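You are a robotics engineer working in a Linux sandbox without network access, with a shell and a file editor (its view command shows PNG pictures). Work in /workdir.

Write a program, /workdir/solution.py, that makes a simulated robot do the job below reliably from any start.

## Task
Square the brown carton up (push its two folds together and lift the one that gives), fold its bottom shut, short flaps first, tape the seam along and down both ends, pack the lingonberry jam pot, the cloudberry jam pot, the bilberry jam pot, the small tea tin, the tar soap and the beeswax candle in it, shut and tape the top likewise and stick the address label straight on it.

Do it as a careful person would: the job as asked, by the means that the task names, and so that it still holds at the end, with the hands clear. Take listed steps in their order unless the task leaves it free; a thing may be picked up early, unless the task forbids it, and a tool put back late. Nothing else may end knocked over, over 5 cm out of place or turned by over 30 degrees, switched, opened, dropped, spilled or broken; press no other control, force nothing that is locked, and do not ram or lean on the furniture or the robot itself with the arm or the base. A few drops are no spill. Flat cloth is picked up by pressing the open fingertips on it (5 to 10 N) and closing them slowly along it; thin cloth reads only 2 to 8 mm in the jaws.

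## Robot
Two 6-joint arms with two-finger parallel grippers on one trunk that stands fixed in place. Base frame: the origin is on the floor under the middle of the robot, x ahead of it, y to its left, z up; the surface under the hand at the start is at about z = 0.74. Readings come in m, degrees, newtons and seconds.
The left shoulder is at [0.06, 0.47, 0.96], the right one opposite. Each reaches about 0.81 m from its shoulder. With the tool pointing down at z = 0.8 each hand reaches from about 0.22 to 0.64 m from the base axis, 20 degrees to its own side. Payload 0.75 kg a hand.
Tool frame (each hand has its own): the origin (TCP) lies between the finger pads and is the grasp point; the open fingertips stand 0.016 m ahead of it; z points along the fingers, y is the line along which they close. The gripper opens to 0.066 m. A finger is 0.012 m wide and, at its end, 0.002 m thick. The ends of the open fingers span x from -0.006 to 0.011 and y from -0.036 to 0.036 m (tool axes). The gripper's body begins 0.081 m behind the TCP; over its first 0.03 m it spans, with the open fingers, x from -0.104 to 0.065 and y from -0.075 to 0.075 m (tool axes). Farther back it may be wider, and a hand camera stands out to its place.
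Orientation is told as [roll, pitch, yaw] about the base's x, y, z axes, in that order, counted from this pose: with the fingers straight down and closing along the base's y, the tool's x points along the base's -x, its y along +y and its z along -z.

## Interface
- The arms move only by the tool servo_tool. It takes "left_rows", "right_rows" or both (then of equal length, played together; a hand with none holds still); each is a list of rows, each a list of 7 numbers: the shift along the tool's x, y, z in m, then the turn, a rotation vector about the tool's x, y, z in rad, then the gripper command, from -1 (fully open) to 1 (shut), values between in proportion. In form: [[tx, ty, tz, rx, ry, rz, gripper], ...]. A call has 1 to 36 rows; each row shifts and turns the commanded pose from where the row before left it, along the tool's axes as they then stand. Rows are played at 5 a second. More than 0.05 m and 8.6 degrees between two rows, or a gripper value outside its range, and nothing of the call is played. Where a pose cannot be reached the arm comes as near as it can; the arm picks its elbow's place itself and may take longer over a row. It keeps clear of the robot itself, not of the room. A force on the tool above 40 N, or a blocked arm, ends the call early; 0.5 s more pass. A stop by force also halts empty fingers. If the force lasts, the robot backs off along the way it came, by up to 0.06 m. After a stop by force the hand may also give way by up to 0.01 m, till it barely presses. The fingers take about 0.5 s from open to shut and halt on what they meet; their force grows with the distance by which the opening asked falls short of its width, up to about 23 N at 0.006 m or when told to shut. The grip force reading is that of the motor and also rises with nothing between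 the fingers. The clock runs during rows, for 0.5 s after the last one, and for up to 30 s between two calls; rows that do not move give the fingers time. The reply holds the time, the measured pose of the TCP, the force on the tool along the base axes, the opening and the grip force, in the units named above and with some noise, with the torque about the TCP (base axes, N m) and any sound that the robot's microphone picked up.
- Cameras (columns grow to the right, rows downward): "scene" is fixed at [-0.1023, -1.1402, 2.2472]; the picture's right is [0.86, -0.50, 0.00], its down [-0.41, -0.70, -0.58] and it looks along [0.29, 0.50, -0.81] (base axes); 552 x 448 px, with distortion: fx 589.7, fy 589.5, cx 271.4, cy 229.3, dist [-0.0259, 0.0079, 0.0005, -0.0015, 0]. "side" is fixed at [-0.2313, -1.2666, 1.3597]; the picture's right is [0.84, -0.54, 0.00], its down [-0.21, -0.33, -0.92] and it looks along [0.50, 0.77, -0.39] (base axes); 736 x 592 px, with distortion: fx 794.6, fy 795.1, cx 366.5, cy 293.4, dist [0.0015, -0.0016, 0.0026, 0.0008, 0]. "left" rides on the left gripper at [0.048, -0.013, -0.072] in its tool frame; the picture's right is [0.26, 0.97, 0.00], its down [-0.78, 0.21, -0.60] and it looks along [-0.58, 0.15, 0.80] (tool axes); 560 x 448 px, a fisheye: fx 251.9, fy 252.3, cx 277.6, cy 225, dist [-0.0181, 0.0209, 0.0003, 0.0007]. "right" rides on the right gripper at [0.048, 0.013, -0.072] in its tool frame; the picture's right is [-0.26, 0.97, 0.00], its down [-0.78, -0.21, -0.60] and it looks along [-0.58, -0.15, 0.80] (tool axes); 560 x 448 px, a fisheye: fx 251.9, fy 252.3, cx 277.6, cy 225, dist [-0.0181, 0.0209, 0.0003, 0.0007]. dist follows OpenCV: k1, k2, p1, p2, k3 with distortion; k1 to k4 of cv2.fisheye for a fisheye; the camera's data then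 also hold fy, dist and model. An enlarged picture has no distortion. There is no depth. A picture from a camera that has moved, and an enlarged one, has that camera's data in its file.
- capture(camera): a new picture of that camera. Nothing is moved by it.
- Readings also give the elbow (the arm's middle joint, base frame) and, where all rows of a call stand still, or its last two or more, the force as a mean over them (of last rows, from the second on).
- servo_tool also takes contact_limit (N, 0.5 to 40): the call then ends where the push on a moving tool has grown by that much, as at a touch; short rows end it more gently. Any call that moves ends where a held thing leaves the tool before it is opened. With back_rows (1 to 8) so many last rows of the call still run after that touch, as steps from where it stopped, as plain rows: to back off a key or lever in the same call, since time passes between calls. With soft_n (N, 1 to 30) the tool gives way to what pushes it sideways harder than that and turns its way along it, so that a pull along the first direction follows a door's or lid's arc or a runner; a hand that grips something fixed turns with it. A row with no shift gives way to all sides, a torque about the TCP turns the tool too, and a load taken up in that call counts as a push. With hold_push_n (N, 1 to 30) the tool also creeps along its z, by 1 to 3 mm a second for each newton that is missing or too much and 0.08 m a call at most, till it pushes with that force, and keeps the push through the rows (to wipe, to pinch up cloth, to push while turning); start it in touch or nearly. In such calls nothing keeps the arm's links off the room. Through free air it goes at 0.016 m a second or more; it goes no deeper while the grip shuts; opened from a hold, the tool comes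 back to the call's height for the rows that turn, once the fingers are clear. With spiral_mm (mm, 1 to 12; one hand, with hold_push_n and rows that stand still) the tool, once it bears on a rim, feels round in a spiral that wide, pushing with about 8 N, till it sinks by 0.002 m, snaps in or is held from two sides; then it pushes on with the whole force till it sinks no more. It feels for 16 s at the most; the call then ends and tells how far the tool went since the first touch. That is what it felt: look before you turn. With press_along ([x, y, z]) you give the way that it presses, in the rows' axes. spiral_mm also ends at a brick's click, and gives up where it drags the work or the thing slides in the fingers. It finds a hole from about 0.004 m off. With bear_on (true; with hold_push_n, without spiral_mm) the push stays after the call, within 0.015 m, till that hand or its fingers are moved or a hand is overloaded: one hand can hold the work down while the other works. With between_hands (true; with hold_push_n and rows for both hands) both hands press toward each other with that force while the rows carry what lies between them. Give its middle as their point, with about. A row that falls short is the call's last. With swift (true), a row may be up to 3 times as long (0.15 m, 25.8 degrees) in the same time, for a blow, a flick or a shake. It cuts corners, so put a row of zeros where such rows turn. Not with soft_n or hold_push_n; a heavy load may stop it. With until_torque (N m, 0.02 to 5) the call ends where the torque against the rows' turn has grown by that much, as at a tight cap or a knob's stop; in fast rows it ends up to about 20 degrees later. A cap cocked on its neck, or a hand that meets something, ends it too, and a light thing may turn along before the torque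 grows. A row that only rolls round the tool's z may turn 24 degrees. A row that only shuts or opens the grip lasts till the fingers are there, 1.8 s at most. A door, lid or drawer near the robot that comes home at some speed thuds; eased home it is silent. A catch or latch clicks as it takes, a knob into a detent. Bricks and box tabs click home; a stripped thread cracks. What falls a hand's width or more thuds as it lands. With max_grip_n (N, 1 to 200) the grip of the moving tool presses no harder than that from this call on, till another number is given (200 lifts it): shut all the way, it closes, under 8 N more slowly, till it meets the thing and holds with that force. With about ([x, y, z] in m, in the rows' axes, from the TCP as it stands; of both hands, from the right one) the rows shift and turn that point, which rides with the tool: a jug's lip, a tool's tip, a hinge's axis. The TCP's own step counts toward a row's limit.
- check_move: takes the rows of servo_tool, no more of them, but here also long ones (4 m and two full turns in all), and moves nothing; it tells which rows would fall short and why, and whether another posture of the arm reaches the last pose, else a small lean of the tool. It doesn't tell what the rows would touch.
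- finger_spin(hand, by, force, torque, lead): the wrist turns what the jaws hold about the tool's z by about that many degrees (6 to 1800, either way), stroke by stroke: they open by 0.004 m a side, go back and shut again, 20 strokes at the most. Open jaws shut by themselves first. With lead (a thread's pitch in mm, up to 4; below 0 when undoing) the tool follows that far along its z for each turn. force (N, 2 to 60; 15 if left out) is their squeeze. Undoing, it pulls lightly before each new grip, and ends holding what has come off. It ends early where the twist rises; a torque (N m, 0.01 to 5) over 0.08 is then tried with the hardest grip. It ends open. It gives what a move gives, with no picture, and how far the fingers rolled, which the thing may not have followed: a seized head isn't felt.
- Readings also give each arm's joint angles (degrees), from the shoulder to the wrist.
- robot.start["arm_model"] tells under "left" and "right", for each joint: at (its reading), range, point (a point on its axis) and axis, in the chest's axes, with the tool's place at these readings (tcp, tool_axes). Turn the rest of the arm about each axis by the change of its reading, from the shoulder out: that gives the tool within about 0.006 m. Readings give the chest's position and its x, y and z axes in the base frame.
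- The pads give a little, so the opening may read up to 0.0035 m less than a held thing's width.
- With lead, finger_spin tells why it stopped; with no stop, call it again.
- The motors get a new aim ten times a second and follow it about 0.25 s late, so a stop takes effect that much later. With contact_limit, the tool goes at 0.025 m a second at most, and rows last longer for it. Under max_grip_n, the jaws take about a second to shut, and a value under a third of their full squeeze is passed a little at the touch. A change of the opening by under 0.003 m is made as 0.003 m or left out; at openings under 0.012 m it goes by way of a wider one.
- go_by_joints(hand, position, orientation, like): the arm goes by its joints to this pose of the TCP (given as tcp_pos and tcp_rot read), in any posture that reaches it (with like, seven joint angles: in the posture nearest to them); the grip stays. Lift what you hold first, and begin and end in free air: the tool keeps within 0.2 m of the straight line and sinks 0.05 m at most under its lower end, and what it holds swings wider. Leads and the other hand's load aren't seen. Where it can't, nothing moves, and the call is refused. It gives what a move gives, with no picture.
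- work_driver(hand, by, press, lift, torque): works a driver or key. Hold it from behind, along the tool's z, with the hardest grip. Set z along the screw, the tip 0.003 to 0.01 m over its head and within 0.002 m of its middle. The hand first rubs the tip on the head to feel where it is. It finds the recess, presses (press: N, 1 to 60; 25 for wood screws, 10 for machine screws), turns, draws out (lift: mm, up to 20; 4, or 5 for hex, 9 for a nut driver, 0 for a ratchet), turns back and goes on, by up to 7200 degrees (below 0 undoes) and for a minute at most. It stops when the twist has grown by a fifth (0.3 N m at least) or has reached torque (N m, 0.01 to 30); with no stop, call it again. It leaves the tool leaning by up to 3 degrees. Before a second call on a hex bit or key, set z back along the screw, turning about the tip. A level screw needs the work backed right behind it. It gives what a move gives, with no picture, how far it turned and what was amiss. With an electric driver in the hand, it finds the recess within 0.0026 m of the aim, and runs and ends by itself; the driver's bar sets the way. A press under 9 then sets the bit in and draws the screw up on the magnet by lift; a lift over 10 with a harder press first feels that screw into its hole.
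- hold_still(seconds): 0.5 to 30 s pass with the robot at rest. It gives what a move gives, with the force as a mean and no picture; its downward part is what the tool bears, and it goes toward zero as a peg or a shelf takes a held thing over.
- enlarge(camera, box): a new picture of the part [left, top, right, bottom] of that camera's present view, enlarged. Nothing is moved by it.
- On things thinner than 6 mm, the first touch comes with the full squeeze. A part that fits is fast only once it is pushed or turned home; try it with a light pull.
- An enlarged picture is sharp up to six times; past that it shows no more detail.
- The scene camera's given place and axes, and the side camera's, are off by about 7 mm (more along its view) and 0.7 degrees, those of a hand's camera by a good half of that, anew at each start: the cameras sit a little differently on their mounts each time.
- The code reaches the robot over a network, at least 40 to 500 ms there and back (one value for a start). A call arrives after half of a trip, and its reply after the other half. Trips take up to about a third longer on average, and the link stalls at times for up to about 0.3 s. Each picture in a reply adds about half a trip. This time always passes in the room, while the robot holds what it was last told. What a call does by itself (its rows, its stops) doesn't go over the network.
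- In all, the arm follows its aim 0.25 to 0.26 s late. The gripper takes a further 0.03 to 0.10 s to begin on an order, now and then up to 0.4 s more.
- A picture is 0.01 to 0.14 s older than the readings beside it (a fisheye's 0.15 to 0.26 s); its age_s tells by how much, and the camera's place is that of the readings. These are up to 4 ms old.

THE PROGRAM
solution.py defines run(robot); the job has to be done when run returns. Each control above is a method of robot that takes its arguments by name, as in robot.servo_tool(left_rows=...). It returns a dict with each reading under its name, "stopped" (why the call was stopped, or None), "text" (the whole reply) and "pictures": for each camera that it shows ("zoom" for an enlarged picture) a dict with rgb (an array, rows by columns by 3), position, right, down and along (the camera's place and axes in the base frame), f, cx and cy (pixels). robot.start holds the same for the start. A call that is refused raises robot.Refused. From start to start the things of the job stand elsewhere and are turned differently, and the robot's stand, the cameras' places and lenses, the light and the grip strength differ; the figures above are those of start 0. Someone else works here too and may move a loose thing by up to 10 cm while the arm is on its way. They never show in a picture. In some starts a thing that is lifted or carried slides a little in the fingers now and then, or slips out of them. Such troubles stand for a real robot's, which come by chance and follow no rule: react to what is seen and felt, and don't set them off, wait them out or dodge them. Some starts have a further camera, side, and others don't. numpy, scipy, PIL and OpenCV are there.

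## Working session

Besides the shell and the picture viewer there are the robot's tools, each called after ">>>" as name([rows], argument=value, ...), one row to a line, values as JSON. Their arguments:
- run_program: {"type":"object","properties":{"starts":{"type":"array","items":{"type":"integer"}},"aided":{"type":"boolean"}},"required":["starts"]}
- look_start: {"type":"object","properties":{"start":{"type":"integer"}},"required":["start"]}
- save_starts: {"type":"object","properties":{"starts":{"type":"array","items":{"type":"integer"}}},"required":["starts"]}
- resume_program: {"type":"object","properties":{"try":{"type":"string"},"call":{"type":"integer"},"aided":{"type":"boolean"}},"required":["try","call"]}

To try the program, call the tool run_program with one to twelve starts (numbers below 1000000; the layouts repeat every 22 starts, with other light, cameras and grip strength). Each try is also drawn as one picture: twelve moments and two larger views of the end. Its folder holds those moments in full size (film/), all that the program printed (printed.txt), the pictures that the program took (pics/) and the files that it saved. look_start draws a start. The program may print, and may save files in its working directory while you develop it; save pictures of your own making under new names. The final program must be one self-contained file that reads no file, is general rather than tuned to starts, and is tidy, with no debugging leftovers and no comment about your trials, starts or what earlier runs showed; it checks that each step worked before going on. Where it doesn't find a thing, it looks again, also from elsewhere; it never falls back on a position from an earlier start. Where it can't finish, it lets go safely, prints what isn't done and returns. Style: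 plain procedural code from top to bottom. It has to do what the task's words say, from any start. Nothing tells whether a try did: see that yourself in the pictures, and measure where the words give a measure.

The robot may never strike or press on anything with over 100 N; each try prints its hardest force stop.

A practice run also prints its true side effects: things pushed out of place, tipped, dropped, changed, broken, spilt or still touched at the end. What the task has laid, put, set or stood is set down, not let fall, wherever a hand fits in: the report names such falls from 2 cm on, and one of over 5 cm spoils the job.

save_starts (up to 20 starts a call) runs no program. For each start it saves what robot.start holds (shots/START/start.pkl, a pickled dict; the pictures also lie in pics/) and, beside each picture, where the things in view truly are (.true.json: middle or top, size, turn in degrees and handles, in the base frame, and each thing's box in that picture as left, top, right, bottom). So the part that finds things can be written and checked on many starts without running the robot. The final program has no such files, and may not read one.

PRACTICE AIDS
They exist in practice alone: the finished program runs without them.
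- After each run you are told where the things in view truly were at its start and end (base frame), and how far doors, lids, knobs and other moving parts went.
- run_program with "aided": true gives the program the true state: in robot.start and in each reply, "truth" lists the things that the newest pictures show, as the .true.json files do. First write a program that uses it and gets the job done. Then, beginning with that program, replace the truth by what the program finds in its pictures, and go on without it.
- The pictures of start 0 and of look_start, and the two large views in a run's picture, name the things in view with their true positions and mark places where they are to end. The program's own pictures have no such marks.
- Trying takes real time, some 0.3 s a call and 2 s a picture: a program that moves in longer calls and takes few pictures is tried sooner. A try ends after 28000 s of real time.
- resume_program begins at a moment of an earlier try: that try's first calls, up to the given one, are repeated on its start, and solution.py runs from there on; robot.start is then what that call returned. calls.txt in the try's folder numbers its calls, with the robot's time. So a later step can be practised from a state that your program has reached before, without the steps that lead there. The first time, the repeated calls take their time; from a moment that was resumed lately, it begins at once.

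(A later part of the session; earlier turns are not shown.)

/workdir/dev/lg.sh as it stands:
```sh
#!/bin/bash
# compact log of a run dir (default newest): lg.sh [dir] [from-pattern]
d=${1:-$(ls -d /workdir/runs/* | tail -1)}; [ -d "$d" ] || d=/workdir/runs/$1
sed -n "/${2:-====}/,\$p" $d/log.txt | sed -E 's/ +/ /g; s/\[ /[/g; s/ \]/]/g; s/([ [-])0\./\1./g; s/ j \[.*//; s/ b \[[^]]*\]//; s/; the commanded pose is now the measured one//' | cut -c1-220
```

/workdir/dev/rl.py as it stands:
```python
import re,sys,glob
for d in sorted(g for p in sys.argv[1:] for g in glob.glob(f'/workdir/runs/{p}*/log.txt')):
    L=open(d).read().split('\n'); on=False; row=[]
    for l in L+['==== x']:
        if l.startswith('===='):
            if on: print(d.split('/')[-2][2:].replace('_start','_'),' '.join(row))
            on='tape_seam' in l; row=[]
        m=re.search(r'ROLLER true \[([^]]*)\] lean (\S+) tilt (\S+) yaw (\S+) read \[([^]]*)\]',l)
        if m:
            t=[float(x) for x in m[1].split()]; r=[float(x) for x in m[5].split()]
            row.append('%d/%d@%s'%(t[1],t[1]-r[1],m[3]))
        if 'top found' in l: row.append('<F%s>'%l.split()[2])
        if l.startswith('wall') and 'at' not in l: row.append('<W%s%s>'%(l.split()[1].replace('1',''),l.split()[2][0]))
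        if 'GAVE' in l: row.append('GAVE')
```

```bash
cd /workdir; cat src/a_motion.py; cat src/z_run.py; cat src/f_flip.py
```

```text
"""Squares up a flat carton, seals its bottom, packs it, seals its top and labels it."""
import math

import cv2
import numpy as np
from scipy.linalg import block_diag
from scipy.optimize import linear_sum_assignment
from scipy.spatial.transform import Rotation

X, Y, Z = np.eye(3)
HANDS = ('left', 'right')
OPEN, SHUT = -1.0, 1.0
TABLE = 0.74
STRAIGHT_DOWN = np.diag([-1.0, 1.0, -1.0])
SHOULDER = {'left': np.array([0.06, 0.47, 0.96]), 'right': np.array([0.06, -0.47, 0.96])}
UPPER_ARM, FOREARM, WRIST_TO_TCP = 0.3058, 0.3, 0.1997
JOINT_LOW = np.array([-175, -100, -5, -172, -100, -172])
JOINT_HIGH = np.array([175, 68, 160, 172, 122, 172])
JOINT_SIGN = {'left': np.array([-1, 1, 1, -1, 1, -1]), 'right': np.ones(6)}

S = {}  # the robot, its newest readings, what the hands were told and where things were seen


class GiveUp(Exception):
    """A step could not be done."""


# ---------------------------------------------------------------- geometry

def vec(*values):
    return np.array(values, float)


def unit(v):
    return v / np.linalg.norm(v)


def heading(az):
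    return vec(math.cos(math.radians(az)), math.sin(math.radians(az)), 0)


def axes_of(az):
    return heading(az), heading(az + 90)


def sloping(direction, degrees):
    return math.cos(math.radians(degrees)) * direction + math.sin(math.radians(degrees)) * Z


def azimuth(v):
    return float(np.degrees(np.arctan2(v[1], v[0])))


def wrap(angle, period=360):
    return (angle + period / 2) % period - period / 2


def spin(rotvec):
    return cv2.Rodrigues(np.asarray(rotvec, float))[0]


def rotvec_of(R):
    return cv2.Rodrigues(R)[0].ravel()


def turn(axis, degrees):
    return spin(axis * math.radians(degrees))


def pointing(az, pitch=90, roll=0):
    """Tool axes for fingers that point to az, pitch below level. Roll 0 has the hand's camera below them."""
    return turn(Z, az) @ turn(Y, pitch - 90) @ STRAIGHT_DOWN @ turn(Z, -roll)


def grip_for(gap):
    return float(np.clip(1 - gap / 0.033, OPEN, SHUT))


def raised(pose, by):
    return (pose[0] + by * Z, *pose[1:])


def between(a, b, steps):
    """The poses from a (left out) to b."""
    rv = rotvec_of(a[1].T @ b[1])
    return [(a[0] + (b[0] - a[0]) * k / steps, a[1] @ spin(rv * k / steps)) for k in range(1, steps + 1)]


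def steps_for(a, b, length, degrees):
    angle = np.degrees(np.linalg.norm(rotvec_of(a[1].T @ b[1])))
    return max(1, int(np.ceil(max(np.linalg.norm(b[0] - a[0]) / length, angle / degrees) - 1e-6)))


# ---------------------------------------------------------------- the arms

def postures(hand, p, R):
    """The wrist's distance from the shoulder and the two sets of joint angles that reach a pose."""
    x, y, z = (p - WRIST_TO_TCP * R[:, 2] - SHOULDER[hand]).tolist()
    reach = math.sqrt(x * x + y * y + z * z)
    m = min(max(reach, 0.05), UPPER_ARM + FOREARM - 1e-4)
    waist, rise = math.atan2(y, x), math.atan2(z, math.hypot(x, y))
    lift = rise + math.acos((UPPER_ARM ** 2 + m * m - FOREARM ** 2) / (2 * UPPER_ARM * m))
    slope = math.acos((FOREARM ** 2 + m * m - UPPER_ARM ** 2) / (2 * FOREARM * m)) - rise
    cw, sw, cs, ss = math.cos(waist), math.sin(waist), math.cos(slope), math.sin(slope)
    M = (np.array([[cw * cs, sw * cs, -ss], [-sw, cw, 0], [cw * ss, sw * ss, cs]]) @ R).tolist()
    bend, twist = math.atan2(math.hypot(M[1][2], M[2][2]), M[0][2]), math.atan2(M[1][2], -M[2][2])
    ct, st = math.cos(twist), math.sin(twist)
    roll = math.atan2(math.sin(bend) * M[0][1] + math.cos(bend) * (ct * M[2][1] - st * M[1][1]), ct * M[1][1] + st * M[2][1])
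    waist, lift, slope, twist, bend, roll = map(math.degrees, (waist, lift, slope, twist, bend, roll))
    arm = [waist, 78.8 - lift, slope + 11.2 + lift]
    return reach, np.array([arm + [twist, bend, roll], arm + [wrap(twist + 180), -bend, wrap(roll + 180)]])


def pose_of(hand, q):
    """The tool's pose at these joint angles."""
    lift = 78.8 - q[1]
    slope = q[2] - 11.2 - lift
    wrist = SHOULDER[hand] + UPPER_ARM * sloping(heading(q[0]), lift) + FOREARM * sloping(heading(q[0]), -slope)
    R = turn(Z, q[0]) @ turn(Y, slope) @ turn(X, q[3]) @ turn(Y, q[4]) @ turn(X, q[5]) @ np.c_[-Z, Y, X]
    return wrist + WRIST_TO_TCP * R[:, 2], R


def nearest_posture(hand, p, R, like):
    reach, options = postures(hand, p, R)
    changes = wrap(options - like)
    return reach, like + changes[np.abs(changes).sum(axis=1).argmin()]


def ease(reach, q):
    """How far a posture is from the joints' ends, full stretch and a straight wrist, in about degrees."""
    return min((0.6 - reach) * 500, np.minimum(q - JOINT_LOW, JOINT_HIGH - q).min(), abs(q[4]) - 9)


def in_reach(hand, pose, reach=0.585):
    """A pose, drawn toward the shoulder at its height as far as the arm's length asks."""
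    x, y, z = pose[0] - WRIST_TO_TCP * pose[1][:, 2] - SHOULDER[hand]
    excess = max(0, 1 - math.sqrt(max(reach ** 2 - z * z, 0.01)) / math.hypot(x, y))
    return (pose[0] - excess * vec(x, y, 0), *pose[1:])


def ease_along(hand, q, ways):
    """The least ease on the path through ways, for an arm that starts in posture q."""
    least = 90.0
    for a, b in zip([ways[0]] + list(ways), ways):
        for p, R in between(a, b, steps_for(a, b, 0.04, 10)):
            reach, q = nearest_posture(hand, p, R, q)
            least = min(least, ease(reach, q))
    return least


def best_posture(hand, ways):
    """The ease of a path and the posture to begin it in."""
    now = joints(hand)
    rated = [(ease_along(hand, q, ways), q) for q in postures(hand, *ways[0][:2])[1]]
    return max(rated, key=lambda r: min(r[0], 12) - 0.01 * np.abs(r[1] - now).max())


def call(name, **args):
    reply = getattr(S['robot'], name)(**args)
    if 'left_tcp_pos' in reply:
        S['now'] = reply
    S['heard'] += ' '.join(line for line in reply['text'].split('\n') if line.startswith('heard'))
    return reply


def joints(hand):
    return np.delete(np.array(S['now'][hand + '_joint angles'], float), 2) * JOINT_SIGN[hand]


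def read_tool(hand):
    R = Rotation.from_euler('xyz', S['now'][hand + '_tcp_rot'], degrees=True).as_matrix()
    return np.array(S['now'][hand + '_tcp_pos'], float), R @ STRAIGHT_DOWN


def offset_pose(hand, pose, q, offsets):
    """Where a pose that rides on the hand gets to when the arm's joints and its foot are off by offsets."""
    (p0, R0), (p1, R1) = pose_of(hand, q), pose_of(hand, q + offsets[:6])
    return p1 + R1 @ R0.T @ (pose[0] - p0) + offsets[6:9], R1 @ R0.T @ pose[1]


def tool(hand):
    """The tool's true pose, as far as the pictures have shown how the readings err."""
    return offset_pose(hand, read_tool(hand), joints(hand), S['offsets'][hand])


def as_read(hand, pose, q):
    """What the readings say when the tool truly is at a pose, in posture q."""
    return offset_pose(hand, pose, q, -S['offsets'][hand])


def gap(hand):
    return S['now'][hand + '_finger_gap']


def reset_aim(hand, aim, told):
    S['aim'][hand], S['told'][hand], S['bias'][hand] = aim, told, np.zeros(6)


def move(left=None, right=None, speed=0.15, rate=38, rest=1, **options):
    """Lead the hands through lists of (position, axes[, grip]). Tells whether they were not stopped."""
    ways = {h: w for h, w in zip(HANDS, (left, right)) if w}
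    rows, q = {h: [] for h in ways}, {h: joints(h) for h in ways}
    for i in range(max(map(len, ways.values()))):
        goals = {}
        for h, w in ways.items():
            p, R, *grip = w[min(i, len(w) - 1)]
            for pose in between(S['aim'][h], (p, R), steps_for(S['aim'][h], (p, R), 0.04, 10)):
                q[h] = nearest_posture(h, *pose, q[h])[1]
            S['aim'][h] = (p, R)
            S['grip'][h] = grip[0] if grip else S['grip'][h]
            p, R = as_read(h, (p, R), q[h])
            goals[h] = (p + S['bias'][h][:3], spin(S['bias'][h][3:]) @ R)
        steps = max(steps_for(S['told'][h], goals[h], speed / 5, rate / 5) for h in ways)
        for h in ways:
            for p, R in between(S['told'][h], goals[h], steps):
                p0, R0 = S['told'][h]
                rows[h].append([*map(float, R0.T @ (p - p0)), *map(float, rotvec_of(R0.T @ R)), S['grip'][h]])
                S['told'][h] = (p, R)
    for h in ways:
        rows[h] += [[0.0] * 6 + [S['grip'][h]]] * rest
    for i in range(0, max(map(len, rows.values())), 36):
        reply = call('servo_tool', **{h + '_rows': r[i:i + 36] for h, r in rows.items()}, **options)
        if reply['stopped'] or 'out of reach' in reply['text']:
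            for h in ways:
                reset_aim(h, tool(h), read_tool(h))
            return False
    return True


def go(hand, *ways, **options):
    return move(**{hand: list(ways)}, **options)


def shift(hand, *offsets, **options):
    """Move the aim by offsets, each counted from where it is now."""
    p, R = S['aim'][hand]
    return go(hand, *[(p + d, R) for d in offsets], **options)


def set_grip(hand, grip, rest=4):
    return go(hand, (*S['aim'][hand], grip), rest=rest)


def press_down(hand, push, offset, **options):
    """Move by an offset while the robot keeps a downward push. The aim follows as the tool creeps down."""
    p, R = S['aim'][hand]
    done = go(hand, (p + offset, R), hold_push_n=push, press_along=(R.T @ -Z).tolist(), **options)
    crept = tool(hand)[0][2] - S['aim'][hand][0][2]
    S['aim'][hand], S['told'][hand] = raised(S['aim'][hand], crept), raised(S['told'][hand], crept)
    return done


def let_up(hand, by=0.06):
    """Lift a hand that has pressed down. The robot aimed deeper than it was told, so the lag is taken anew."""
    if shift(hand, by * Z, speed=0.1):
        trim(hand, gain=1)


def trim(hand, free=None, gain=0.85):
    """The joints are soft: from now on, ask for as much more as the tool fell short, except along free."""
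    (p, R), (q, Q) = S['aim'][hand], tool(hand)
    short = p - q
    if free is not None:
        short -= free * (short @ free)
    S['bias'][hand] = S['bias'][hand] + gain * np.r_[short, rotvec_of(R @ Q.T)]


def detour(hand, goal, q):
    """By how much to rise first and to come down last, so that a move by the joints clears what stands on the table."""
    blocks, now, rated = obstacles(), S['aim'][hand], []
    wanted = min(0.05, room_for(now, blocks) - 0.008, room_for(goal, blocks) - 0.008)
    for up, down in ((0, 0), (0.06, 0), (0, 0.06), (0.06, 0.06), (0.12, 0), (0, 0.12), (0.12, 0.06), (0.06, 0.12), (0.12, 0.12), (0.2, 0.12), (0.12, 0.2)):
        ends = []
        for pose, like, by in ((now, joints(hand), up), (goal, q, down)):
            reach, options = postures(hand, *raised(pose, by)[:2])
            nearest = options[np.abs(options - like).sum(axis=1).argmin()]
            ends += [nearest] if by == 0 or ease(reach, nearest) > 0 else []
        if len(ends) == 2:
            room = min(room_for(pose_of(hand, ends[0] + s * (ends[1] - ends[0])), blocks) for s in np.linspace(0.05, 0.95, 15))
            rated.append((room, up, down))
            if room > wanted:
                break
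    return max(rated)[1:]


def swing_to(hand, pose, q):
    """Go by the joints to a pose, in the posture nearest to q. Tells whether there was a way."""
    told = as_read(hand, pose, nearest_posture(hand, *pose, q)[1])
    rpy = Rotation.from_matrix(told[1] @ STRAIGHT_DOWN).as_euler('xyz', degrees=True)
    try:
        call('go_by_joints', hand=hand, position=told[0].tolist(), orientation=rpy.tolist(),
             like=np.insert(q * JOINT_SIGN[hand], 2, 0).tolist())
    except S['robot'].Refused:
        return False
    reset_aim(hand, pose, told)
    return True


def travel(hand, *ways):
    """Go through free air to the first of ways, in the posture that suits all of them."""
    q = best_posture(hand, ways)[1]
    up, down = detour(hand, ways[0][:2], q) if 'goods' in S else (0, 0)
    if up:
        shift(hand, up * Z, rest=0)
    if len(ways[0]) > 2 and ways[0][2] != S['grip'][hand]:
        set_grip(hand, ways[0][2], rest=0)
    goal = raised(ways[0], down)[:2]
    if not swing_to(hand, goal, q):
        start, options = joints(hand), postures(hand, *goal)[1]
        end = options[np.abs(options - q).sum(axis=1).argmin()]
        for part in (start + s * (end - start) for s in (1 / 3, 2 / 3, 1)):
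            part[4] = math.copysign(max(abs(part[4]), 8), part[4])
            if not swing_to(hand, pose_of(hand, part), part):
                raise GiveUp(f'the {hand} arm finds no way')
    if down:
        go(hand, ways[0])


def begin(robot):
    S.update(robot=robot, now=robot.start, heard='', aim={}, told={}, bias={}, grip={h: OPEN for h in HANDS},
             offsets={h: np.zeros(15) for h in HANDS}, doubt=first_doubt(), tone=dict.fromkeys(HANDS, TABLE_TONE),
             flaps=dict(ALL_OPEN))
    for hand in HANDS:
        reset_aim(hand, tool(hand), read_tool(hand))
# ---------------------------------------------------------------- the job

def let_go():
    """Take the hands off the work, put the gun back and park them."""
    for hand in HANDS:
        if tool(hand)[0][2] < 1:
            if not (hand == 'right' and S.get('gun in hand')):
                set_grip(hand, OPEN)
            lift_off(hand, 0.12)
    if S.get('gun in hand') and holding_gun():
        go('right', roller_pose(-0.05, -0.2, 0.07, 10))
        put_gun_back()
    for hand in HANDS:
        park(hand)


def shut_top():
    S['box place'] = S['top place']
    park('left')
    splay_flaps(['left', 'right'])  # so that the short ones pass between them
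    find_box()
    shut_flaps()


def run(robot):
    begin(robot)
    steps = [('finding the things', survey), ('making room', clear_work_area), ('squaring the carton up', square_up),
             ('standing it up', stand_up), ('folding its bottom shut', shut_flaps), ('taping its bottom', tape_seam),
             ('turning it over', turn_over), ('packing it', pack), ('folding its top shut', shut_top),
             ('taping its top', tape_seam), ('labelling it', stick_label)]
    try:
        while steps:
            steps[0][1]()
            del steps[0]
        print('The box is packed, taped and labelled.')
    except (GiveUp, robot.Refused) as trouble:
        print(f'Stopped: {trouble}. Not done: ' + ', '.join(name for name, _ in steps) + '.')
    try:
        let_go()
    except (GiveUp, robot.Refused) as trouble:
        print(f'The hands could not be parked: {trouble}.')
# ---------------------------------------------------------------- turning the box over

def roll_box():
    """Squeeze the long walls between the fingertips of both hands and roll them by half a turn."""
    c, az = S['box']
    az, aside = np.clip(az, -8, 6), np.clip(c[1] - S['gun'][0][1] - 0.42, -0.03, 0.08)
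    f = heading(az + 90)
    squeeze, level, up = (-0.002, -0.022), 0 * Z, 0.1 * Z - aside * f
    down, rolls = up - 0.147 * Z, {}

    def pose(hand, out, shifted, angle, roll=None):
        side = 1 if hand == 'left' else -1
        R = turn(f, angle) @ pointing(az - 90 * side, 6 * np.cos(np.radians(angle)), 180 + rolls.get(hand, roll))
        point = c + 0.117 * Z + shifted + side * (SHORT + 0.002 + out) * f
        return point - R @ vec(0.002, 0, 0.016), R, SHUT if hand == 'left' else OPEN

    def whole_path(hand, roll=None):
        steps = [(0.05, 0.1 * Z, 0), (0.02, level, 0), *[(0, up, a) for a in (0, 90, 180, 205, 180)], (0, down, 180), (0.06, down, 180)]
        return [pose(hand, *step, roll) for step in steps]

    def both(steps, trimmed=True, **options):
        done = move(*[[pose(h, outs[i], *rest) for outs, *rest in steps] for i, h in enumerate(HANDS)], **options)
        for hand in HANDS if done and trimmed else ():
            trim(hand, free=f if min(steps[-1][0]) < 0 else None, gain=0.8)
        return done

    for hand in HANDS:
        rolls[hand] = max((0, -5, 5, -10, 10, -15), key=lambda roll: min(best_posture(hand, whole_path(hand, roll))[0], 6) - 0.05 * abs(roll))
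        travel(hand, *whole_path(hand))
    log('rolls', rolls)
    both([((0.02, 0.03), 0.03 * Z, 0), ((0.015, 0.02), level, 0)])
    both([((0.015, -0.008), level, 0)], trimmed=False, speed=0.03)
    both([(squeeze, level, 0)], speed=0.03)
    done = both([(squeeze, 0.1 * Z, 0)], speed=0.06) and both([(squeeze, up, 0)], speed=0.06)
    for angles in ((15, 30, 45), (60, 75, 90), (105, 120, 135), (150, 165, 180), (195, 205, 190, 180)):
        done = done and both([(squeeze, up, a) for a in angles], rate=30)
        peek(0.15)
    done = done and both([(squeeze, down + 0.03 * Z, 180)], speed=0.06)
    done = done and both([(squeeze, down, 180)], trimmed=False, speed=0.04)
    for hand in HANDS:
        S['bias'][hand] = S['bias'][hand] * 0.5
    for out in (0.025 * f, 0.035 * f + 0.03 * Z, 0.02 * f + 0.14 * Z):
        move(*[[(S['aim'][h][0] + side * (out @ f) * f + out[2] * Z, S['aim'][h][1])] for h, side in zip(HANDS, (1, -1))],
             speed=0.08, rest=0)
    S['box'] = (c - aside * f, az)


def turn_over():
    for _ in range(3):
        roll_box()
        park('left')
        if not shows_tape(HIGH):
            S['crease'] = LOW
            return find_box(**ALL_OPEN)
        find_box()
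    raise GiveUp('the box does not turn over')


def slide_box(c, az):
    """Pinch the open box's right wall from above and slide the box to a place."""
    def pinch(centre, box_az):
        return centre - SHORT * heading(box_az + 90) + (S['crease'] + 0.003) * Z, pointing(box_az), OPEN

    first, last = pinch(*S['box']), pinch(c, az)
    travel('right', raised(first, 0.13), first, last)
    go('right', raised(first, 0.1))
    trim('right')
    if not go('right', first, speed=0.06):
        return lift_off('right', 0.08)
    set_grip('right', SHUT)
    go('right', last[:2], speed=0.06, rate=20)
    trim('right', free=Z, gain=0.6)
    go('right', last[:2])
    set_grip('right', -0.2)
    lift_off('right', 0.13)
    S['box'] = (c, az)


def bring_box(c, az):
    """Slide the open box till it is seen at a place."""
    for slack in (1, 1.4, 1.8, 2.5):
        if np.linalg.norm(S['box'][0] - c) < 0.015 * slack and abs(S['box'][1] - az) < 4 * slack:
            return
        park('left')
        slide_box(c, az)
        find_box()
    raise GiveUp('the box could not be slid into place')
```

```bash
cd /workdir; cat dev/t19.py; ls runs/101_start84 | grep -v "^p[0-9]" ; ls /tmp/stress_*; cat /tmp/stress.txt | grep -i gave | cut -c1-300; cat dev/dryx.py 2>/dev/null | head -60
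```

```text
exec(open('/workdir/dev/off.py').read())
ks=sorted(int(f.split('_')[-1][:-3]) for f in glob.glob('/workdir/runs/099_start71/state_*.pk'))
s,dev=pickle.load(open(f'/workdir/runs/099_start71/state_{450}.pk','rb')); S.update(s); print(450, S['gun'],S['table'],S['sheet'], {k[:4]:v[0][:2].round(3) for k,v in S['goods'].items()})
S['box']=S['packing place']
P={'lingonberry jam pot':(0.575,-0.84),'cloudberry jam pot':(0.642,-0.724),'bilberry jam pot':(0.308,-0.964),'small tea tin':(0.446,-0.895),'tar soap':(0.263,-0.597),'beeswax candle':(0.305,-0.697)}
S['goods']={k:(vec(*v,TABLE),S['goods'][k][1]) for k,v in P.items()}
for name in list(GOODS):
  for least_ease in (7,4,1,-3):
    t0=time.time(); path=plan_packing(name,*S['goods'][name],least_ease)
    if path: print(name,least_ease,'direct'); break
    spots = free_spots(name, [block(*S['box'], LONG + 0.05, SHORT + 0.08, 0, 1)])
    x = max(0.36, S['table'][0] + 0.09)
    handy = sorted((vec(x, -0.01), vec(x, -0.75)), key=lambda place: abs(place[1] - S['goods'][name][0][1]))
    spots = spots[np.concatenate([np.argsort(np.linalg.norm(spots[:, :2] - place, axis=1))[:360:15] for place in handy])]
    plan = plan_shift(name, spots, lambda centre, az: plan_packing(name, centre, az, least_ease + 1) is not None)
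    print(name,least_ease,'shift',plan and plan[1][-1][0].round(3),'%.1f s'%(time.time()-t0))
    if plan: break
  del S['goods'][name]
calls.txt
film
film.png
log.txt
pics
printed.txt
solution.py
state_210.pk
state_224.pk
state_273.pk
state_29.pk
state_370.pk
state_399.pk
state_97.pk
/tmp/stress_11_4.pk
/tmp/stress_13_1.pk
/tmp/stress_15_6.pk
/tmp/stress_18_2.pk
/tmp/stress_18_3.pk
/tmp/stress_3_3.pk
/tmp/stress_9_1.pk
s1 GAVE UP pack the lingonberry jam pot is not packed
s1 9 cpu 4 M3 P1 | GAVE state {'tar ': ([0.638, -0.507], -75), 'ling': ([0.651, -0.038], -7), 'clou': ([0.453, -0.697], -255), 'bilb': ([0.52, 0.234], 0), 'smal': ([0.46, 0.306], 8), 'bees': ([0.353, -0.677], 30)} set() | GAVE UP the lingonberry jam pot is not packed | ==== end 204 t394 00:30:16
s1 GAVE UP pack the tar soap is not packed
s1 13 cpu 7 M8 P2 | GAVE state {'tar ': ([0.613, -0.921], -25), 'bees': ([0.402, -1.055], -27)} set() | GAVE UP the tar soap is not packed | ==== end 344 t680 00:31:11
s2 GAVE UP pack the cloudberry jam pot is not packed
s2 18 cpu 6 M5 P1 | GAVE state {'tar ': ([0.401, 0.386], 38), 'clou': ([0.619, -0.014], 22), 'bilb': ([0.558, 0.328], -150), 'smal': ([0.573, -0.662], 45), 'bees': ([0.468, -0.667], 60)} set() | GAVE UP the cloudberry jam pot is not packed | ==== end 251 t492 00:38:22 | NEAR cloud l nudge -22
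s3 GAVE UP pack the tar soap is not packed
s3 3 cpu 4 M6 P1 | GAVE state {'tar ': ([0.641, -0.176], -60), 'bees': ([0.428, -0.817], -60)} {'small tea tin'} | GAVE UP the tar soap is not packed | ==== end 290 t591 00:39:03
s3 GAVE UP pack the cloudberry jam pot is not packed
s3 18 cpu 8 M5 P1 | GAVE state {'tar ': ([0.533, 0.373], 30), 'clou': ([0.658, 0.007], 41), 'bilb': ([0.56, 0.237], -85), 'smal': ([0.603, -0.657], 45), 'bees': ([0.453, -0.667], 60)} set() | GAVE UP the cloudberry jam pot is not packed | ==== end 244 t476 00:41:07
s4 GAVE UP pack the lingonberry jam pot is not packed
s4 11 cpu 5 M4 P1 | GAVE state {'tar ': ([0.507, 0.277], -86), 'ling': ([0.611, 0.049], 1), 'clou': ([0.358, -0.602], 45), 'bilb': ([0.388, 0.373], -105), 'smal': ([0.408, 0.268], 30), 'bees': ([0.463, -0.627], -255)} set() | GAVE UP the lingonberry jam pot is not packed | ==== end 216 t415 00:45:09
s6 GAVE UP pack the small tea tin is not packed
s6 15 cpu 5 M6 P2 | GAVE state {'tar ': ([0.528, 0.107], -60), 'smal': ([0.419, -1.022], 57), 'bees': ([0.308, -0.668], -90)} {'small tea tin'} | GAVE UP the small tea tin is not packed | ==== end 306 t605 00:52:47
if __import__('os').environ.get('X'):
    _cp=choose_places
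    def choose_places():
        _cp(); print('table',S['table'].round(3),'pop',S['pop place'],'box',S['box place'],'pack',S['packing place'],'\ncarton',S['carton'],'gun',S['gun'],'label',S['label'],'sheet',S['sheet'],'\n',{n[:4]:(p[0][:2].round(2).tolist(),round(p[1])) for n,p in S['goods'].items()})
if __import__('os').environ.get('STRESS'):
    _rng=np.random.default_rng([int(__import__('os').environ['STRESS']),START])
    def displace(n,far,topple=False):
        c,az=S['goods'][n]
        for _ in range(50):
            p=c+_rng.uniform(0.01,far)*heading(_rng.uniform(0,360))
            if clearance(p[None],obstacles(but=n))[0]>0.04 and table_margin(p[None])[0]>0.04:
                S['goods'][n]=(p,az+_rng.normal(0,15) if not topple else _rng.uniform(0,180))
                if topple: S['toppled'].add(n)
                log('DISP',n[:4],p[:2].round(2),'T'*topple); return
    _sg2=shift_good
    def shift_good(n,*a):
        _sg2(n,*a)
        if _rng.random()<0.3: displace(n,0.03,_rng.random()<0.25)
    _pk=pack
    def pack():
        displace(list(S['goods'])[_rng.integers(6)],0.1)
        try: _pk()
        except GiveUp: log('GAVE state',{k[:4]:(v[0][:2].round(3).tolist(),round(v[1])) for k,v in S['goods'].items()},S['toppled']); pickle.dump({k:v for k,v in S.items() if k!='robot'},open(f'/tmp/stress_{START}_{__import__("os").environ["STRESS"]}.pk','wb')); raise
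    _cw=clear_work_area
    def clear_work_area():
        displace(list(S['goods'])[_rng.integers(6)],0.1)
        try: _cw()
        except GiveUp: log('GAVE state',{k[:4]:(v[0][:2].round(3).tolist(),round(v[1])) for k,v in S['goods'].items()},S['toppled']); pickle.dump({k:v for k,v in S.items() if k!='robot'},open(f'/tmp/stress_{START}_{__import__("os").environ["STRESS"]}.pk','wb')); raise
    def find_goods(): pass
    def find_good(h,n): return True
```

```bash
cd /workdir; cat src/e_tape.py; python3 dev/rl.py 101 | grep -A3 start90 | cut -c1-400
```

```text
# ---------------------------------------------------------------- taping

GUN_GRIP, GUN_ROLLER = vec(-0.054, -0.0175, -0.008), vec(0.1455, -0.0535, -0.031)  # in the gun's axes, from its middle
GUN_HEIGHT = 0.029
GUN_IN_HAND = pointing(0, 52, 180)  # the gun swivels in the fingers till its handle rests on the gripper


def gun_grasp(pitch, twist=0):
    middle, az = S['gun']
    return middle + GUN_HEIGHT * Z + turn(Z, az) @ GUN_GRIP, pointing(az + twist, pitch, 180)


def easiest_gun_path(pitch):
    """The way down to the gun's handle, turned as little as the wrist allows."""
    grips = [gun_grasp(pitch, twist) for twist in (0, -2, 2, -4, 4, -6, 6, -8, 8)]
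    paths = [[in_reach('right', raised(grip, 0.16)), raised(grip, 0.08), grip] for grip in grips]
    return max(paths, key=lambda path: min(best_posture('right', path)[0], 1))


def holding_gun():
    return S['grip']['right'] == SHUT and 0.014 < gap('right') < 0.03


def take_gun():
    """Lift the gun by its handle. Should it slip out, it is taken anew and later put back where it lay first."""
    home = None
    for _ in range(6):
        path = easiest_gun_path(85)
        travel('right', (*path[0], OPEN), *path[1:])
        if not still_there('right', 'gun'):
            continue
        home, grasp = home or S['gun'], easiest_gun_path(85)[2]
        go('right', raised(grasp, 0.05))
        trim('right')
        if go('right', grasp, speed=0.08):
            set_grip('right', SHUT, rest=5)
        if holding_gun() and go('right', in_reach('right', raised(grasp, 0.1)), speed=0.05, rest=0):
            go('right', in_reach('right', raised(grasp, 0.24), 0.565), speed=0.1)
        if holding_gun():
            S['gun'], S['gun in hand'] = home, True
            return
        go('right', (*in_reach('right', raised(grasp, 0.16)), OPEN), rest=5)
    raise GiveUp('the tape gun could not be taken')


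def swing_gun(pose):
    """Carry the gun to a pose by turning the wrist's joints evenly, which keeps the gun hanging."""
    for _ in range(3):
        start, q0 = S['aim']['right'], joints('right')
        q1 = min(postures('right', *pose[:2])[1], key=lambda q: abs(q[4] - q0[4]))
        w0, w1 = (p - WRIST_TO_TCP * R[:, 2] for p, R, *_ in (start, pose))
        ways = []
        for s in np.linspace(0.1, 0.9, 9):
            w, q = w0 + s * (w1 - w0), q0 + s * (q1 - q0)
            R = pose_of('right', np.r_[postures('right', w - WRIST_TO_TCP * Z, STRAIGHT_DOWN)[1][0][:3], q[3:]])[1]
            ways.append((w + WRIST_TO_TCP * R[:, 2], R))
        if go('right', *ways, pose, speed=0.15, rate=32):
            return
    raise GiveUp('the tape gun could not be carried')


def put_gun_back():
    path = easiest_gun_path(75)
    swing_gun(in_reach('right', raised(path[2], 0.22), 0.565))
    go('right', path[1], speed=0.08)
    trim('right', free=Z)
    go('right', raised(path[2], 0.01), speed=0.05)
    set_grip('right', OPEN)
    lift_off('right', 0.15)
    S['gun in hand'] = False


def roller_pose(along, across, up, lean):
    """The hand's pose that has the roller's middle at a place over the seam, with the gun leaning back by lean."""
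    c, az = S['box']
    e, f = axes_of(az)
    x, y = sloping(e, lean - 90), sloping(e, lean)
    G = turn(e, S['cant']) @ np.c_[x, y, np.cross(x, y)]
    roller = c + along * e + across * f + (S['crease'] + 0.002 + up) * Z
    return roller + G @ (GUN_GRIP - GUN_ROLLER), G @ GUN_IN_HAND


def roller_place():
    """Where the readings put the roller: along the seam, left of it and over the lid."""
    (p, R), (c, az) = tool('right'), S['box']
    return (p + R @ GUN_IN_HAND.T @ (GUN_ROLLER - GUN_GRIP) - c - (S['crease'] + 0.002) * Z) @ turn(Z, az)


def settle_gun(pose, times=2, speed=0.05):
    for _ in range(times):
        if go('right', pose, speed=speed, rate=20):
            trim('right')


def ripped():
    """How often tape was heard to come off the roll since the last asking."""
    count, S['heard'] = S['heard'].count('rip'), ''
    return count


def press_on_wall(side, left, up, lean, steps):
    """Push the roller against an end wall, left of the seam, and draw it to the right till the tape takes.

    The gun gives in the fingers, so the push goes on for some steps after the hand has begun to lag."""
    e, lags, touched = heading(S['box'][1]), [], 0
    settle_gun(roller_pose(side * (LONG + 0.036), left, up, lean))
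    free_bias = S['bias']['right'].copy()
    peek_roller()
    ripped()
    for along in side * np.arange(LONG + 0.024, LONG - 0.05, -0.005):
        stopped = not go('right', roller_pose(along, left, up, lean), speed=0.03)
        if ripped():
            return True
        lags.append(side * (tool('right')[0] - S['aim']['right'][0]) @ e)
        touched += bool(touched or lags[-1] > min(lags) + 0.0035)
        if stopped or touched > steps or (not touched and side * along < LONG - 0.022):
            break
        trim('right', free=e, gain=0.6)
    peek_roller()
    for across in left - 0.007 * np.arange(1, 7) if touched and not stopped else ():
        stopped = not go('right', roller_pose(along, across, up, lean), speed=0.03)
        if ripped():
            return True
        if stopped:
            break
    peek_roller()
    S['bias']['right'] = free_bias
    go('right', roller_pose(side * (LONG + 0.04), roller_place()[1], up, lean), speed=0.05)
    return False


def tape_wall(side, left, lean):
    """A gun that has swivelled in the fingers has its roller farther right than the readings say."""
    for farther, up, steps in ((0, -0.016, 5), (0.032, -0.014, 6), (0.06, -0.016, 6), (0.004, -0.023, 7), (0.036, -0.023, 7),
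                               (0.004, -0.006, 7), (0.05, -0.006, 7)):
        if not holding_gun():
            break
        taken = press_on_wall(side, left + farther, up + 0.004 * (side < 0), lean, steps)
        peek_roller()
        log('wall', side, taken, lean, farther)
        if taken:
            return
    raise GiveUp('the tape does not take on an end wall')


def find_seam(along, left, push):
    """Press the roller on the lid, left of the seam, and draw it to the right till the tape takes.

    Pressed and drawn to the left, the gun would swivel in the fingers."""
    f = heading(S['box'][1] + 90)
    for onward, farther in ((0, 0), (0.005, 0.025), (0.011, 0.005), (0.011, 0.05)):
        settle_gun(roller_pose(along - onward, left + farther, 0.03, 10))
        ripped()
        press_down('right', push, 0 * Z, rest=10)
        peek_roller()
        sunk = min(roller_place()[2] - 0.008, -0.002)
        for step in range(11 if holding_gun() else 0):
            press_down('right', push, -0.005 * f)
            if ripped():
                log('   top found', step, (roller_place() * 1000).round())
                return
            if roller_place()[2] < sunk:  # it has rolled over the box's end
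                along *= 0.78
                break
        let_up('right', 0.03)
    raise GiveUp('the tape does not take on the seam')


def roll_along(to, push):
    """Roll over the lid with a steady push till the tape has taken at to. Where it doesn't, seek the seam anew."""
    e = heading(S['box'][1])
    for _ in range(6):
        press_down('right', push, 0 * Z, rest=6)
        along, left, level = roller_place()
        taken, up, track = along, level, [1, along]
        while along > taken - 0.032 and not (along < -0.085 and up < level - 0.007):
            press_down('right', push, -0.012 * e, speed=0.04)
            (along, across, up), count = roller_place(), ripped()
            log('   top at', (roller_place() * 1000).round(), count)
            taken, left = (along, across) if count else (taken, left)
            if taken < to:
                return
            track.append(along)
            if along > track[-3] - 0.008:  # something is in its way
                break
            trim('right', free=e, gain=0.4)
        if taken < to + 0.012:
            return
        peek_roller()
        let_up('right', 0.03)
        find_seam(max(taken - 0.025, -0.096), left + 0.02, push)
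        if roller_place()[0] < to:
            return
    raise GiveUp('the tape does not take all along the seam')


def cut_tape():
    """Tip the gun forward on the near wall till its blade cuts, and draw it away."""
    wall, across, up = roller_place()
    for off in (0.007, 0.001, -0.005):
        go('right', *[roller_pose(wall - off - out, across, up - 0.012, lean) for lean, out in ((45, 0), (32, 0), (24, 0.002), (16, 0.001))],
           roller_pose(wall - 0.04, across, -0.03, 25), speed=0.04, rate=15)
        log('cut low', 'snap' in S['heard'])
        go('right', roller_pose(wall - 0.04, across, 0.07, 15), speed=0.06, rate=20)
        log('cut', 'snap' in S['heard'])
        if 'snap' in S['heard']:
            return
        go('right', roller_pose(wall - 0.04, across, up - 0.012, 45), speed=0.06, rate=20)
    raise GiveUp('the tape is not cut')


def shows_tape(height):
    """Look whether there is tape over the box's middle at that height."""
    c, az = S['box']
    view = look_at('right', c + height / 2 * Z, az + 45, 60, 0.34)
    points = c + height * Z + grid(np.arange(-0.06, 0.061, 0.01), np.arange(-0.06, 0.061, 0.005)) @ axes_of(az)
    return pixels(in_sight(view, 'orange'), project(view, points)).mean() > 0.12


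def tape_seam():
    """Tape up the far wall, along the seam and down the near wall, while the left hand keeps the flaps down."""
    height, f = S['crease'], heading(S['box'][1] + 90)
    take_gun()
    S['cant'] = 0
    swing_gun(roller_pose(0.06, -0.2, 0.08, 10))
    lean = next(a for a in range(8, 60) if postures('right', *roller_pose(LONG + 0.02, 0, -0.02, a))[0] < 0.563)
    go('right', roller_pose(LONG + 0.02, -0.04, 0.07, lean + 8))
    settle_gun(roller_pose(LONG + 0.036, 0.008, 0.04, lean + 6), times=1, speed=0.1)
    tape_wall(1, 0.008, lean)
    wall, across, _ = roller_place()
    log('wall at', wall - LONG, across)
    go('right', roller_pose(wall + 0.012, across, 0, 15), roller_pose(wall + 0.006, across, 0.034, 12), speed=0.04, rate=15)
    find_seam(0.082, across + 0.005, 4)
    peek_roller()
    roll_along(0.028, 4)
    peek_roller()
    move_hold(height, -0.04, -0.052)
    roll_along(-0.086, 3)
    peek_roller()
    along, across, _ = roller_place()
    let_up('right', 0.045)
    move_hold(height, -0.015, 0.005)
    go('right', roller_pose(along - 0.03, across, 0.04, 10), speed=0.05)
    S['cant'] = -8  # keeps the wrist from straightening during the cut
    settle_gun(roller_pose(-LONG - 0.036, across + 0.012, 0.03, 61), times=1)
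    tape_wall(-1, across + 0.012, 61)
    cut_tape()
    let_up('left', 0.08)
    shift('left', 0.05 * Z + 0.1 * f)
    go('right', roller_pose(-0.05, -0.2, 0.07, 10))
    put_gun_back()
    find_box(**ALL_SHUT)
    if max(S['flaps']['left'], S['flaps']['right']) < 65 or not shows_tape(height):
        raise GiveUp('the tape does not hold the flaps down')
```

```bash
cd /workdir; bash dev/lg.sh 101_start90 '==== *shut_top' | grep -v "look_round\|park:" | awk '/==== *tape_seam/{f=1} f' | head -120 | cut -c1-200
```

```text
==== tape_seam 729 t1519 01:08:28
[730] t1524 T take_gun:1915 r p [.362 -.63 .916] e [-5 3 -5] [0 1 0] F [-6 4 -1] gap 66
 gun [.426 -.608 16.848] .74
 ERR still_there gun ? cpu 0
[732] t1527 take_gun:1919 r p [.379 -.639 .809] e [-1 1 -2] [0 0 0] F [2 -2 4] gap 66
[733] t1529 take_gun:1921 r p [.378 -.641 .763] e [-1 -1 2] [0 0 0] F [2 -1 4] gap 66
[734] t1531 take_gun:1922 r p [.378 -.641 .762] e [-1 -1 1] [0 0 0] F [4 -1 8] gap 22
[735] t1534 take_gun:1923 r p [.371 -.636 .845] e [-8 4 -16] [1 2 0] F [1 0 -12] gap 22
[736] t1536 take_gun:1924 r p [.374 -.637 .982] e [-5 3 -19] [1 2 0] F [2 0 -10] gap 22
[738] t1546 swing_gun:1943 r p [.374 -.355 1.113] e [3 -7 -11] [-1 2 -1] F [10 -1 -2] gap 22
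[739] t1549 tape_seam:2113 r p [.431 -.197 1.098] e [-1 -3 -15] [-1 2 0] F [-10 -5 -7] gap 22
[740] t1551 settle_gun:1977 r p [.458 -.152 1.069] e [-2 -4 -15] [-1 2 0] F [-9 -4 -5] gap 22
[741] t1553 settle_gun:1977 r p [.479 -.149 1.026] e [-3 1 -2] [0 0 0] F [-11 -4 -5] gap 22
[742] t1554 settle_gun:1977 r p [.482 -.149 1.028] e [0 1 1] [0 0 0] F [-8 -3 -4] gap 22
 @743 bt=90 K=92 ft=90 lb=90 lt=90 L=88 [.34, -.041, .79] -6.0 90
 ROLLER true [141. 121. -.] lean 8 tilt 125 yaw 6 read [143. 10. -15.] box [.336 -.118 .74] -6.0
[744] t1556 press_on_wall:1997 r p [.476 -.149 1.024] e [7 0 -4] [0 1 -1] F [14 5 -2] gap 22
[745] t1557 press_on_wall:1997 r p [.471 -.149 1.024] e [6 -1 -3] [0 0 0] F [14 4 -4] gap 22
[746] t1558 press_on_wall:1997 r p [.465 -.148 1.023] e [6 0 -4] [-1 0 0] F [13 6 -6] gap 22
[747] t1560 press_on_wall:1997 r p [.46 -.149 1.025] e [5 -1 -2] [0 0 0] F [14 6 -4] gap 22
[748] t1561 press_on_wall:1997 r p [.456 -.148 1.027] e [6 -1 -1] [0 0 0] F [13 6 -5] gap 22
[749] t1562 press_on_wall:1997 r p [.45 -.146 1.027] e [6 0 0] [0 0 0] F [14 6 -4] gap 22
[750] t1563 press_on_wall:1997 r p [.446 -.147 1.027] e [6 -1 -1] [0 0 0] F [13 6 -3] gap 22
[751] t1565 press_on_wall:1997 r p [.44 -.146 1.029] e [6 -1 1] [0 0 0] F [13 5 -3] gap 22
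[752] t1566 press_on_wall:1997 r p [.435 -.146 1.028] e [6 -1 0] [0 0 0] F [13 7 -5] gap 22
[753] t1567 press_on_wall:1997 r p [.43 -.145 1.028] e [5 0 1] [0 0 0] F [12 6 -4] gap 22
[754] t1568 press_on_wall:1997 r p [.425 -.145 1.028] e [6 -1 0] [0 0 0] F [13 6 -4] gap 22
 @755 bt=90 K=92 ft=90 lb=90 lt=90 L=88 [.34, -.042, .79] -6.0 90
 ROLLER true [83. 120. -2.] lean 8 tilt 125 yaw 6 read [86. 9. -16.] box [.336 -.119 .74] -6.0
 @756 bt=90 K=92 ft=90 lb=90 lt=90 L=88 [.34, -.042, .79] -6.0 90
 ROLLER true [83. 120. -2.] lean 8 tilt 125 yaw 6 read [86. 9. -16.] box [.336 -.119 .74] -6.0
[757] t1572 press_on_wall:2014 r p [.485 -.149 1.027] e [-1 1 -1] [0 0 0] F [-8 -3 -5] gap 22
 @758 bt=90 K=92 ft=90 lb=90 lt=90 L=88 [.34, -.042, .79] -6.0 90
 ROLLER true [144. 121. -2.] lean 8 tilt 125 yaw 6 read [147. 9. -17.] box [.336 -.119 .74] -6.0
wall 1 False 8 0
[759] t1574 settle_gun:1977 r p [.485 -.121 1.028] e [0 -3 -2] [0 0 0] F [-12 -6 -6] gap 22
[760] t1575 settle_gun:1977 r p [.487 -.12 1.028] e [2 -1 -1] [0 0 0] F [-12 -6 -6] gap 22
 @761 bt=90 K=92 ft=90 lb=90 lt=90 L=88 [.34, -.042, .79] -6.0 90
 ROLLER true [144. 151. -.] lean 9 tilt 125 yaw 4 read [145. 39. -15.] box [.336 -.119 .74] -6.0
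[762] t1578 press_on_wall:1997 r p [.479 -.114 1.024] e [7 3 -5] [0 1 0] F [12 6 -4] gap 22
[763] t1579 press_on_wall:1997 r p [.472 -.115 1.025] e [5 2 -4] [0 1 0] F [14 7 -5] gap 22
[764] t1580 press_on_wall:1997 r p [.467 -.116 1.027] e [4 0 -3] [0 0 0] F [12 5 -5] gap 22
[765] t1581 press_on_wall:1997 r p [.461 -.115 1.029] e [3 1 -1] [0 0 0] F [14 8 -4] gap 22
[766] t1583 press_on_wall:1997 r p [.455 -.116 1.028] e [3 0 -1] [0 0 0] F [14 8 -4] gap 22
[767] t1584 press_on_wall:1997 r p [.452 -.115 1.03] e [4 -1 0] [0 0 0] F [14 8 -4] gap 22
[768] t1585 press_on_wall:1997 r p [.446 -.115 1.031] e [4 -1 1] [0 0 0] F [14 7 -4] gap 22
[769] t1586 press_on_wall:1997 r p [.441 -.113 1.029] e [3 0 0] [0 0 0] F [14 6 -4] gap 22
[770] t1588 press_on_wall:1997 r p [.436 -.114 1.029] e [3 -1 -1] [0 0 0] F [13 8 -4] gap 22
[771] t1589 press_on_wall:1997 r p [.431 -.112 1.029] e [3 1 0] [0 0 0] F [13 7 -6] gap 22
[772] t1590 press_on_wall:1997 r p [.426 -.112 1.03] e [3 0 1] [0 0 0] F [13 6 -5] gap 22
 @773 bt=90 K=92 ft=90 lb=90 lt=90 L=88 [.34, -.042, .79] -6.0 90
 ROLLER true [80. 152. 1.] lean 8 tilt 125 yaw 6 read [84. 41. -13.] box [.336 -.119 .74] -6.0
 @774 bt=90 K=92 ft=90 lb=90 lt=90 L=88 [.34, -.042, .79] -6.0 90
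 ROLLER true [81. 152. 1.] lean 8 tilt 125 yaw 6 read [84. 41. -13.] box [.336 -.119 .74] -6.0
[775] t1594 press_on_wall:2014 r p [.487 -.115 1.031] e [-1 3 1] [0 0 0] F [-12 -5 -6] gap 22
 @776 bt=90 K=92 ft=90 lb=90 lt=90 L=88 [.34, -.042, .79] -6.0 90
 ROLLER true [141. 155. 2.] lean 8 tilt 125 yaw 6 read [144. 44. -13.] box [.336 -.119 .74] -6.0
wall 1 False 8 .032
[777] t1596 settle_gun:1977 r p [.486 -.089 1.028] e [-2 1 1] [0 0 0] F [-11 -7 -6] gap 22
[778] t1597 settle_gun:1977 r p [.489 -.089 1.029] e [2 1 1] [0 0 0] F [-6 -3 -4] gap 22
 @779 bt=90 K=92 ft=90 lb=90 lt=90 L=88 [.34, -.042, .79] -6.0 90
 ROLLER true [143. 181. -.] lean 9 tilt 125 yaw 4 read [146. 69. -15.] box [.336 -.119 .74] -6.0
[780] t1599 press_on_wall:1997 r p [.481 -.089 1.024] e [6 1 -4] [0 0 -1] F [14 7 -1] gap 22
[781] t1601 press_on_wall:1997 r p [.478 -.088 1.024] e [8 0 -4] [0 0 0] F [13 7 -2] gap 22
[782] t1602 press_on_wall:1997 r p [.468 -.086 1.021] e [2 2 -7] [0 1 1] F [13 9 -4] gap 22
[783] t1603 press_on_wall:1997 r p [.464 -.09 1.023] e [3 -2 -4] [-1 0 0] F [14 9 -4] gap 22
[784] t1604 press_on_wall:1997 r p [.46 -.089 1.025] e [4 -2 -3] [0 0 0] F [14 8 -5] gap 22
[785] t1606 press_on_wall:1997 r p [.454 -.087 1.027] e [3 0 0] [0 0 0] F [13 10 -5] gap 22
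[786] t1607 press_on_wall:1997 r p [.45 -.086 1.028] e [4 0 1] [0 0 0] F [13 9 -4] gap 22
[787] t1608 press_on_wall:1997 r p [.445 -.086 1.028] e [5 0 0] [0 0 0] F [14 9 -4] gap 22
[788] t1610 press_on_wall:1997 r p [.441 -.086 1.03] e [6 0 2] [0 0 0] F [13 8 -6] gap 22
[789] t1611 press_on_wall:1997 r p [.435 -.085 1.027] e [5 0 0] [0 0 0] F [14 8 -4] gap 22
[790] t1612 press_on_wall:1997 r p [.431 -.084 1.028] e [6 0 1] [0 0 0] F [13 9 -4] gap 22
[791] t1613 press_on_wall:1997 r p [.426 -.085 1.029] e [5 -1 1] [0 0 0] F [13 8 -5] gap 22
[792] t1614 press_on_wall:1997 r p [.42 -.085 1.029] e [4 -1 1] [0 0 0] F [13 8 -5] gap 22
[793] t1616 press_on_wall:1997 r p [.415 -.083 1.028] e [5 0 1] [0 0 0] F [13 8 -5] gap 22
[794] t1617 press_on_wall:1997 r p [.41 -.083 1.027] e [4 0 0] [0 0 0] F [12 8 -4] gap 22
 @795 bt=90 K=92 ft=90 lb=90 lt=90 L=88 [.34, -.042, .79] -6.0 90
 ROLLER true [62. 179. -2.] lean 8 tilt 125 yaw 4 read [66. 68. -16.] box [.336 -.119 .74] -6.0
[796] t1619 press_on_wall:2007 r p [.409 -.089 1.029] e [4 0 2] [0 0 0] F [12 9 -4] gap 22
[797] t1620 press_on_wall:2007 r p [.407 -.095 1.028] e [3 1 1] [0 0 0] F [11 8 -5] gap 22
[798] t1622 press_on_wall:2007 r p [.407 -.101 1.03] e [4 2 2] [0 0 0] F [12 7 -4] gap 22
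[799] t1623 press_on_wall:2007 r p [.406 -.11 1.03] e [3 0 3] [0 0 0] F [11 9 -4] gap 22
[800] t1625 press_on_wall:2007 r p [.405 -.117 1.03] e [3 0 2] [0 0 0] F [8 6 -7] gap 22
[801] t1626 press_on_wall:2007 r p [.405 -.123 1.031] e [4 1 4] [0 0 0] F [11 9 -5] gap 22
 @802 bt=90 K=92 ft=90 lb=90 lt=90 L=88 [.34, -.042, .79] -6.0 90
 ROLLER true [61. 139. 1.] lean 8 tilt 125 yaw 6 read [65. 28. -12.] box [.336 -.119 .74] -6.0
[803] t1630 press_on_wall:2014 r p [.486 -.13 1.028] e [-1 2 0] [0 0 0] F [-11 -4 -6] gap 22
 @804 bt=90 K=92 ft=90 lb=90 lt=90 L=88 [.34, -.042, .79] -6.0 90
 ROLLER true [142. 141. -1.] lean 8 tilt 125 yaw 4 read [146. 29. -16.] box [.336 -.119 .74] -6.0
wall 1 False 8 .06
[805] t1632 settle_gun:1977 r p [.486 -.142 1.021] e [4 4 0] [1 0 0] F [13 6 -1] gap 22
[806] t1633 settle_gun:1977 r p [.482 -.145 1.021] e [0 1 0] [0 0 0] F [12 6 -1] gap 22
 @807 bt=90 K=92 ft=90 lb=90 lt=90 L=88 [.34, -.042, .79] -6.0 90
 ROLLER true [138. 131. -4.] lean 8 tilt 127 yaw 5 read [142. 14. -23.] box [.336 -.119 .74] -6.0
[808] t1635 press_on_wall:1997 r p [.471 -.148 1.02] e [2 -3 0] [0 0 0] F [12 4 -1] gap 22
[809] t1636 press_on_wall:1997 r p [.464 -.144 1.018] e [-1 0 -3] [-1 0 0] F [9 4 -3] gap 22
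[810] t1637 press_on_wall:1997 r p [.46 -.146 1.014] e [0 -2 -7] [-1 0 0] F [13 5 -5] gap 22
[811] t1639 press_on_wall:1997 r p [.456 -.145 1.019] e [1 -2 -2] [-1 0 0] F [14 6 -5] gap 22
[812] t1640 press_on_wall:1997 r p [.45 -.144 1.02] e [0 -1 -1] [0 0 0] F [13 6 -4] gap 22
[813] t1641 press_on_wall:1997 r p [.444 -.142 1.02] e [-1 0 -1] [0 0 0] F [14 6 -5] gap 22
[814] t1642 press_on_wall:1997 r p [.44 -.142 1.021] e [0 0 0] [0 0 0] F [13 6 -6] gap 22
[815] t1644 press_on_wall:1997 r p [.435 -.141 1.021] e [0 0 1] [0 0 0] F [13 6 -5] gap 22
[816] t1645 press_on_wall:1997 r p [.43 -.141 1.021] e [0 0 0] [0 0 0] F [12 6 -4] gap 22
[817] t1646 press_on_wall:1997 r p [.425 -.14 1.021] e [0 1 1] [0 0 0] F [12 6 -4] gap 22
[818] t1647 press_on_wall:1997 r p [.419 -.14 1.02] e [-1 0 0] [0 0 0] F [12 6 -5] gap 22
 @819 bt=90 K=92 ft=90 lb=90 lt=90 L=88 [.34, -.042, .79] -6.0 90
 ROLLER true [75. 129. -5.] lean 8 tilt 127 yaw 5 read [80. 12. -23.] box [.336 -.119 .74] -6.0
 @820 bt=90 K=92 ft=90 lb=90 lt=90 L=88 [.34, -.042, .79] -6.0 90
 ROLLER true [75. 129. -5.] lean 8 tilt 127 yaw 5 read [80. 12. -23.] box [.336 -.119 .74] -6.0
[821] t1651 press_on_wall:2014 r p [.48 -.15 1.022] e [-6 -3 1] [-1 -1 0] F [-11 -5 -6] gap 22
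 @822 bt=90 K=92 ft=90 lb=90 lt=90 L=88 [.34, -.042, .79] -6.0 90
 ROLLER true [138. 123. -5.] lean 8 tilt 126 yaw 8 read [144. 6. -22.] box [.336 -.119 .74] -6.0
wall 1 False 8 .004
[823] t1653 settle_gun:1977 r p [.48 -.12 1.022] e [-5 -6 2] [-1 0 0] F [-11 -6 -5] gap 22
[824] t1655 settle_gun:1977 r p [.486 -.114 1.02] e [1 0 0] [0 0 0] F [-12 -6 -5] gap 22
 @825 bt=90 K=92 ft=90 lb=90 lt=90 L=88 [.34, -.042, .79] -6.0 90
 ROLLER true [140. 162. -4.] lean 8 tilt 127 yaw 7 read [144. 44. -23.] box [.336 -.119 .74] -6.0
[826] t1657 press_on_wall:1997 r p [.478 -.112 1.018] e [5 1 -2] [0 0 -1] F [12 6 0] gap 22
[827] t1658 press_on_wall:1997 r p [.473 -.112 1.018] e [5 1 -2] [0 0 0] F [13 7 -1] gap 22
```

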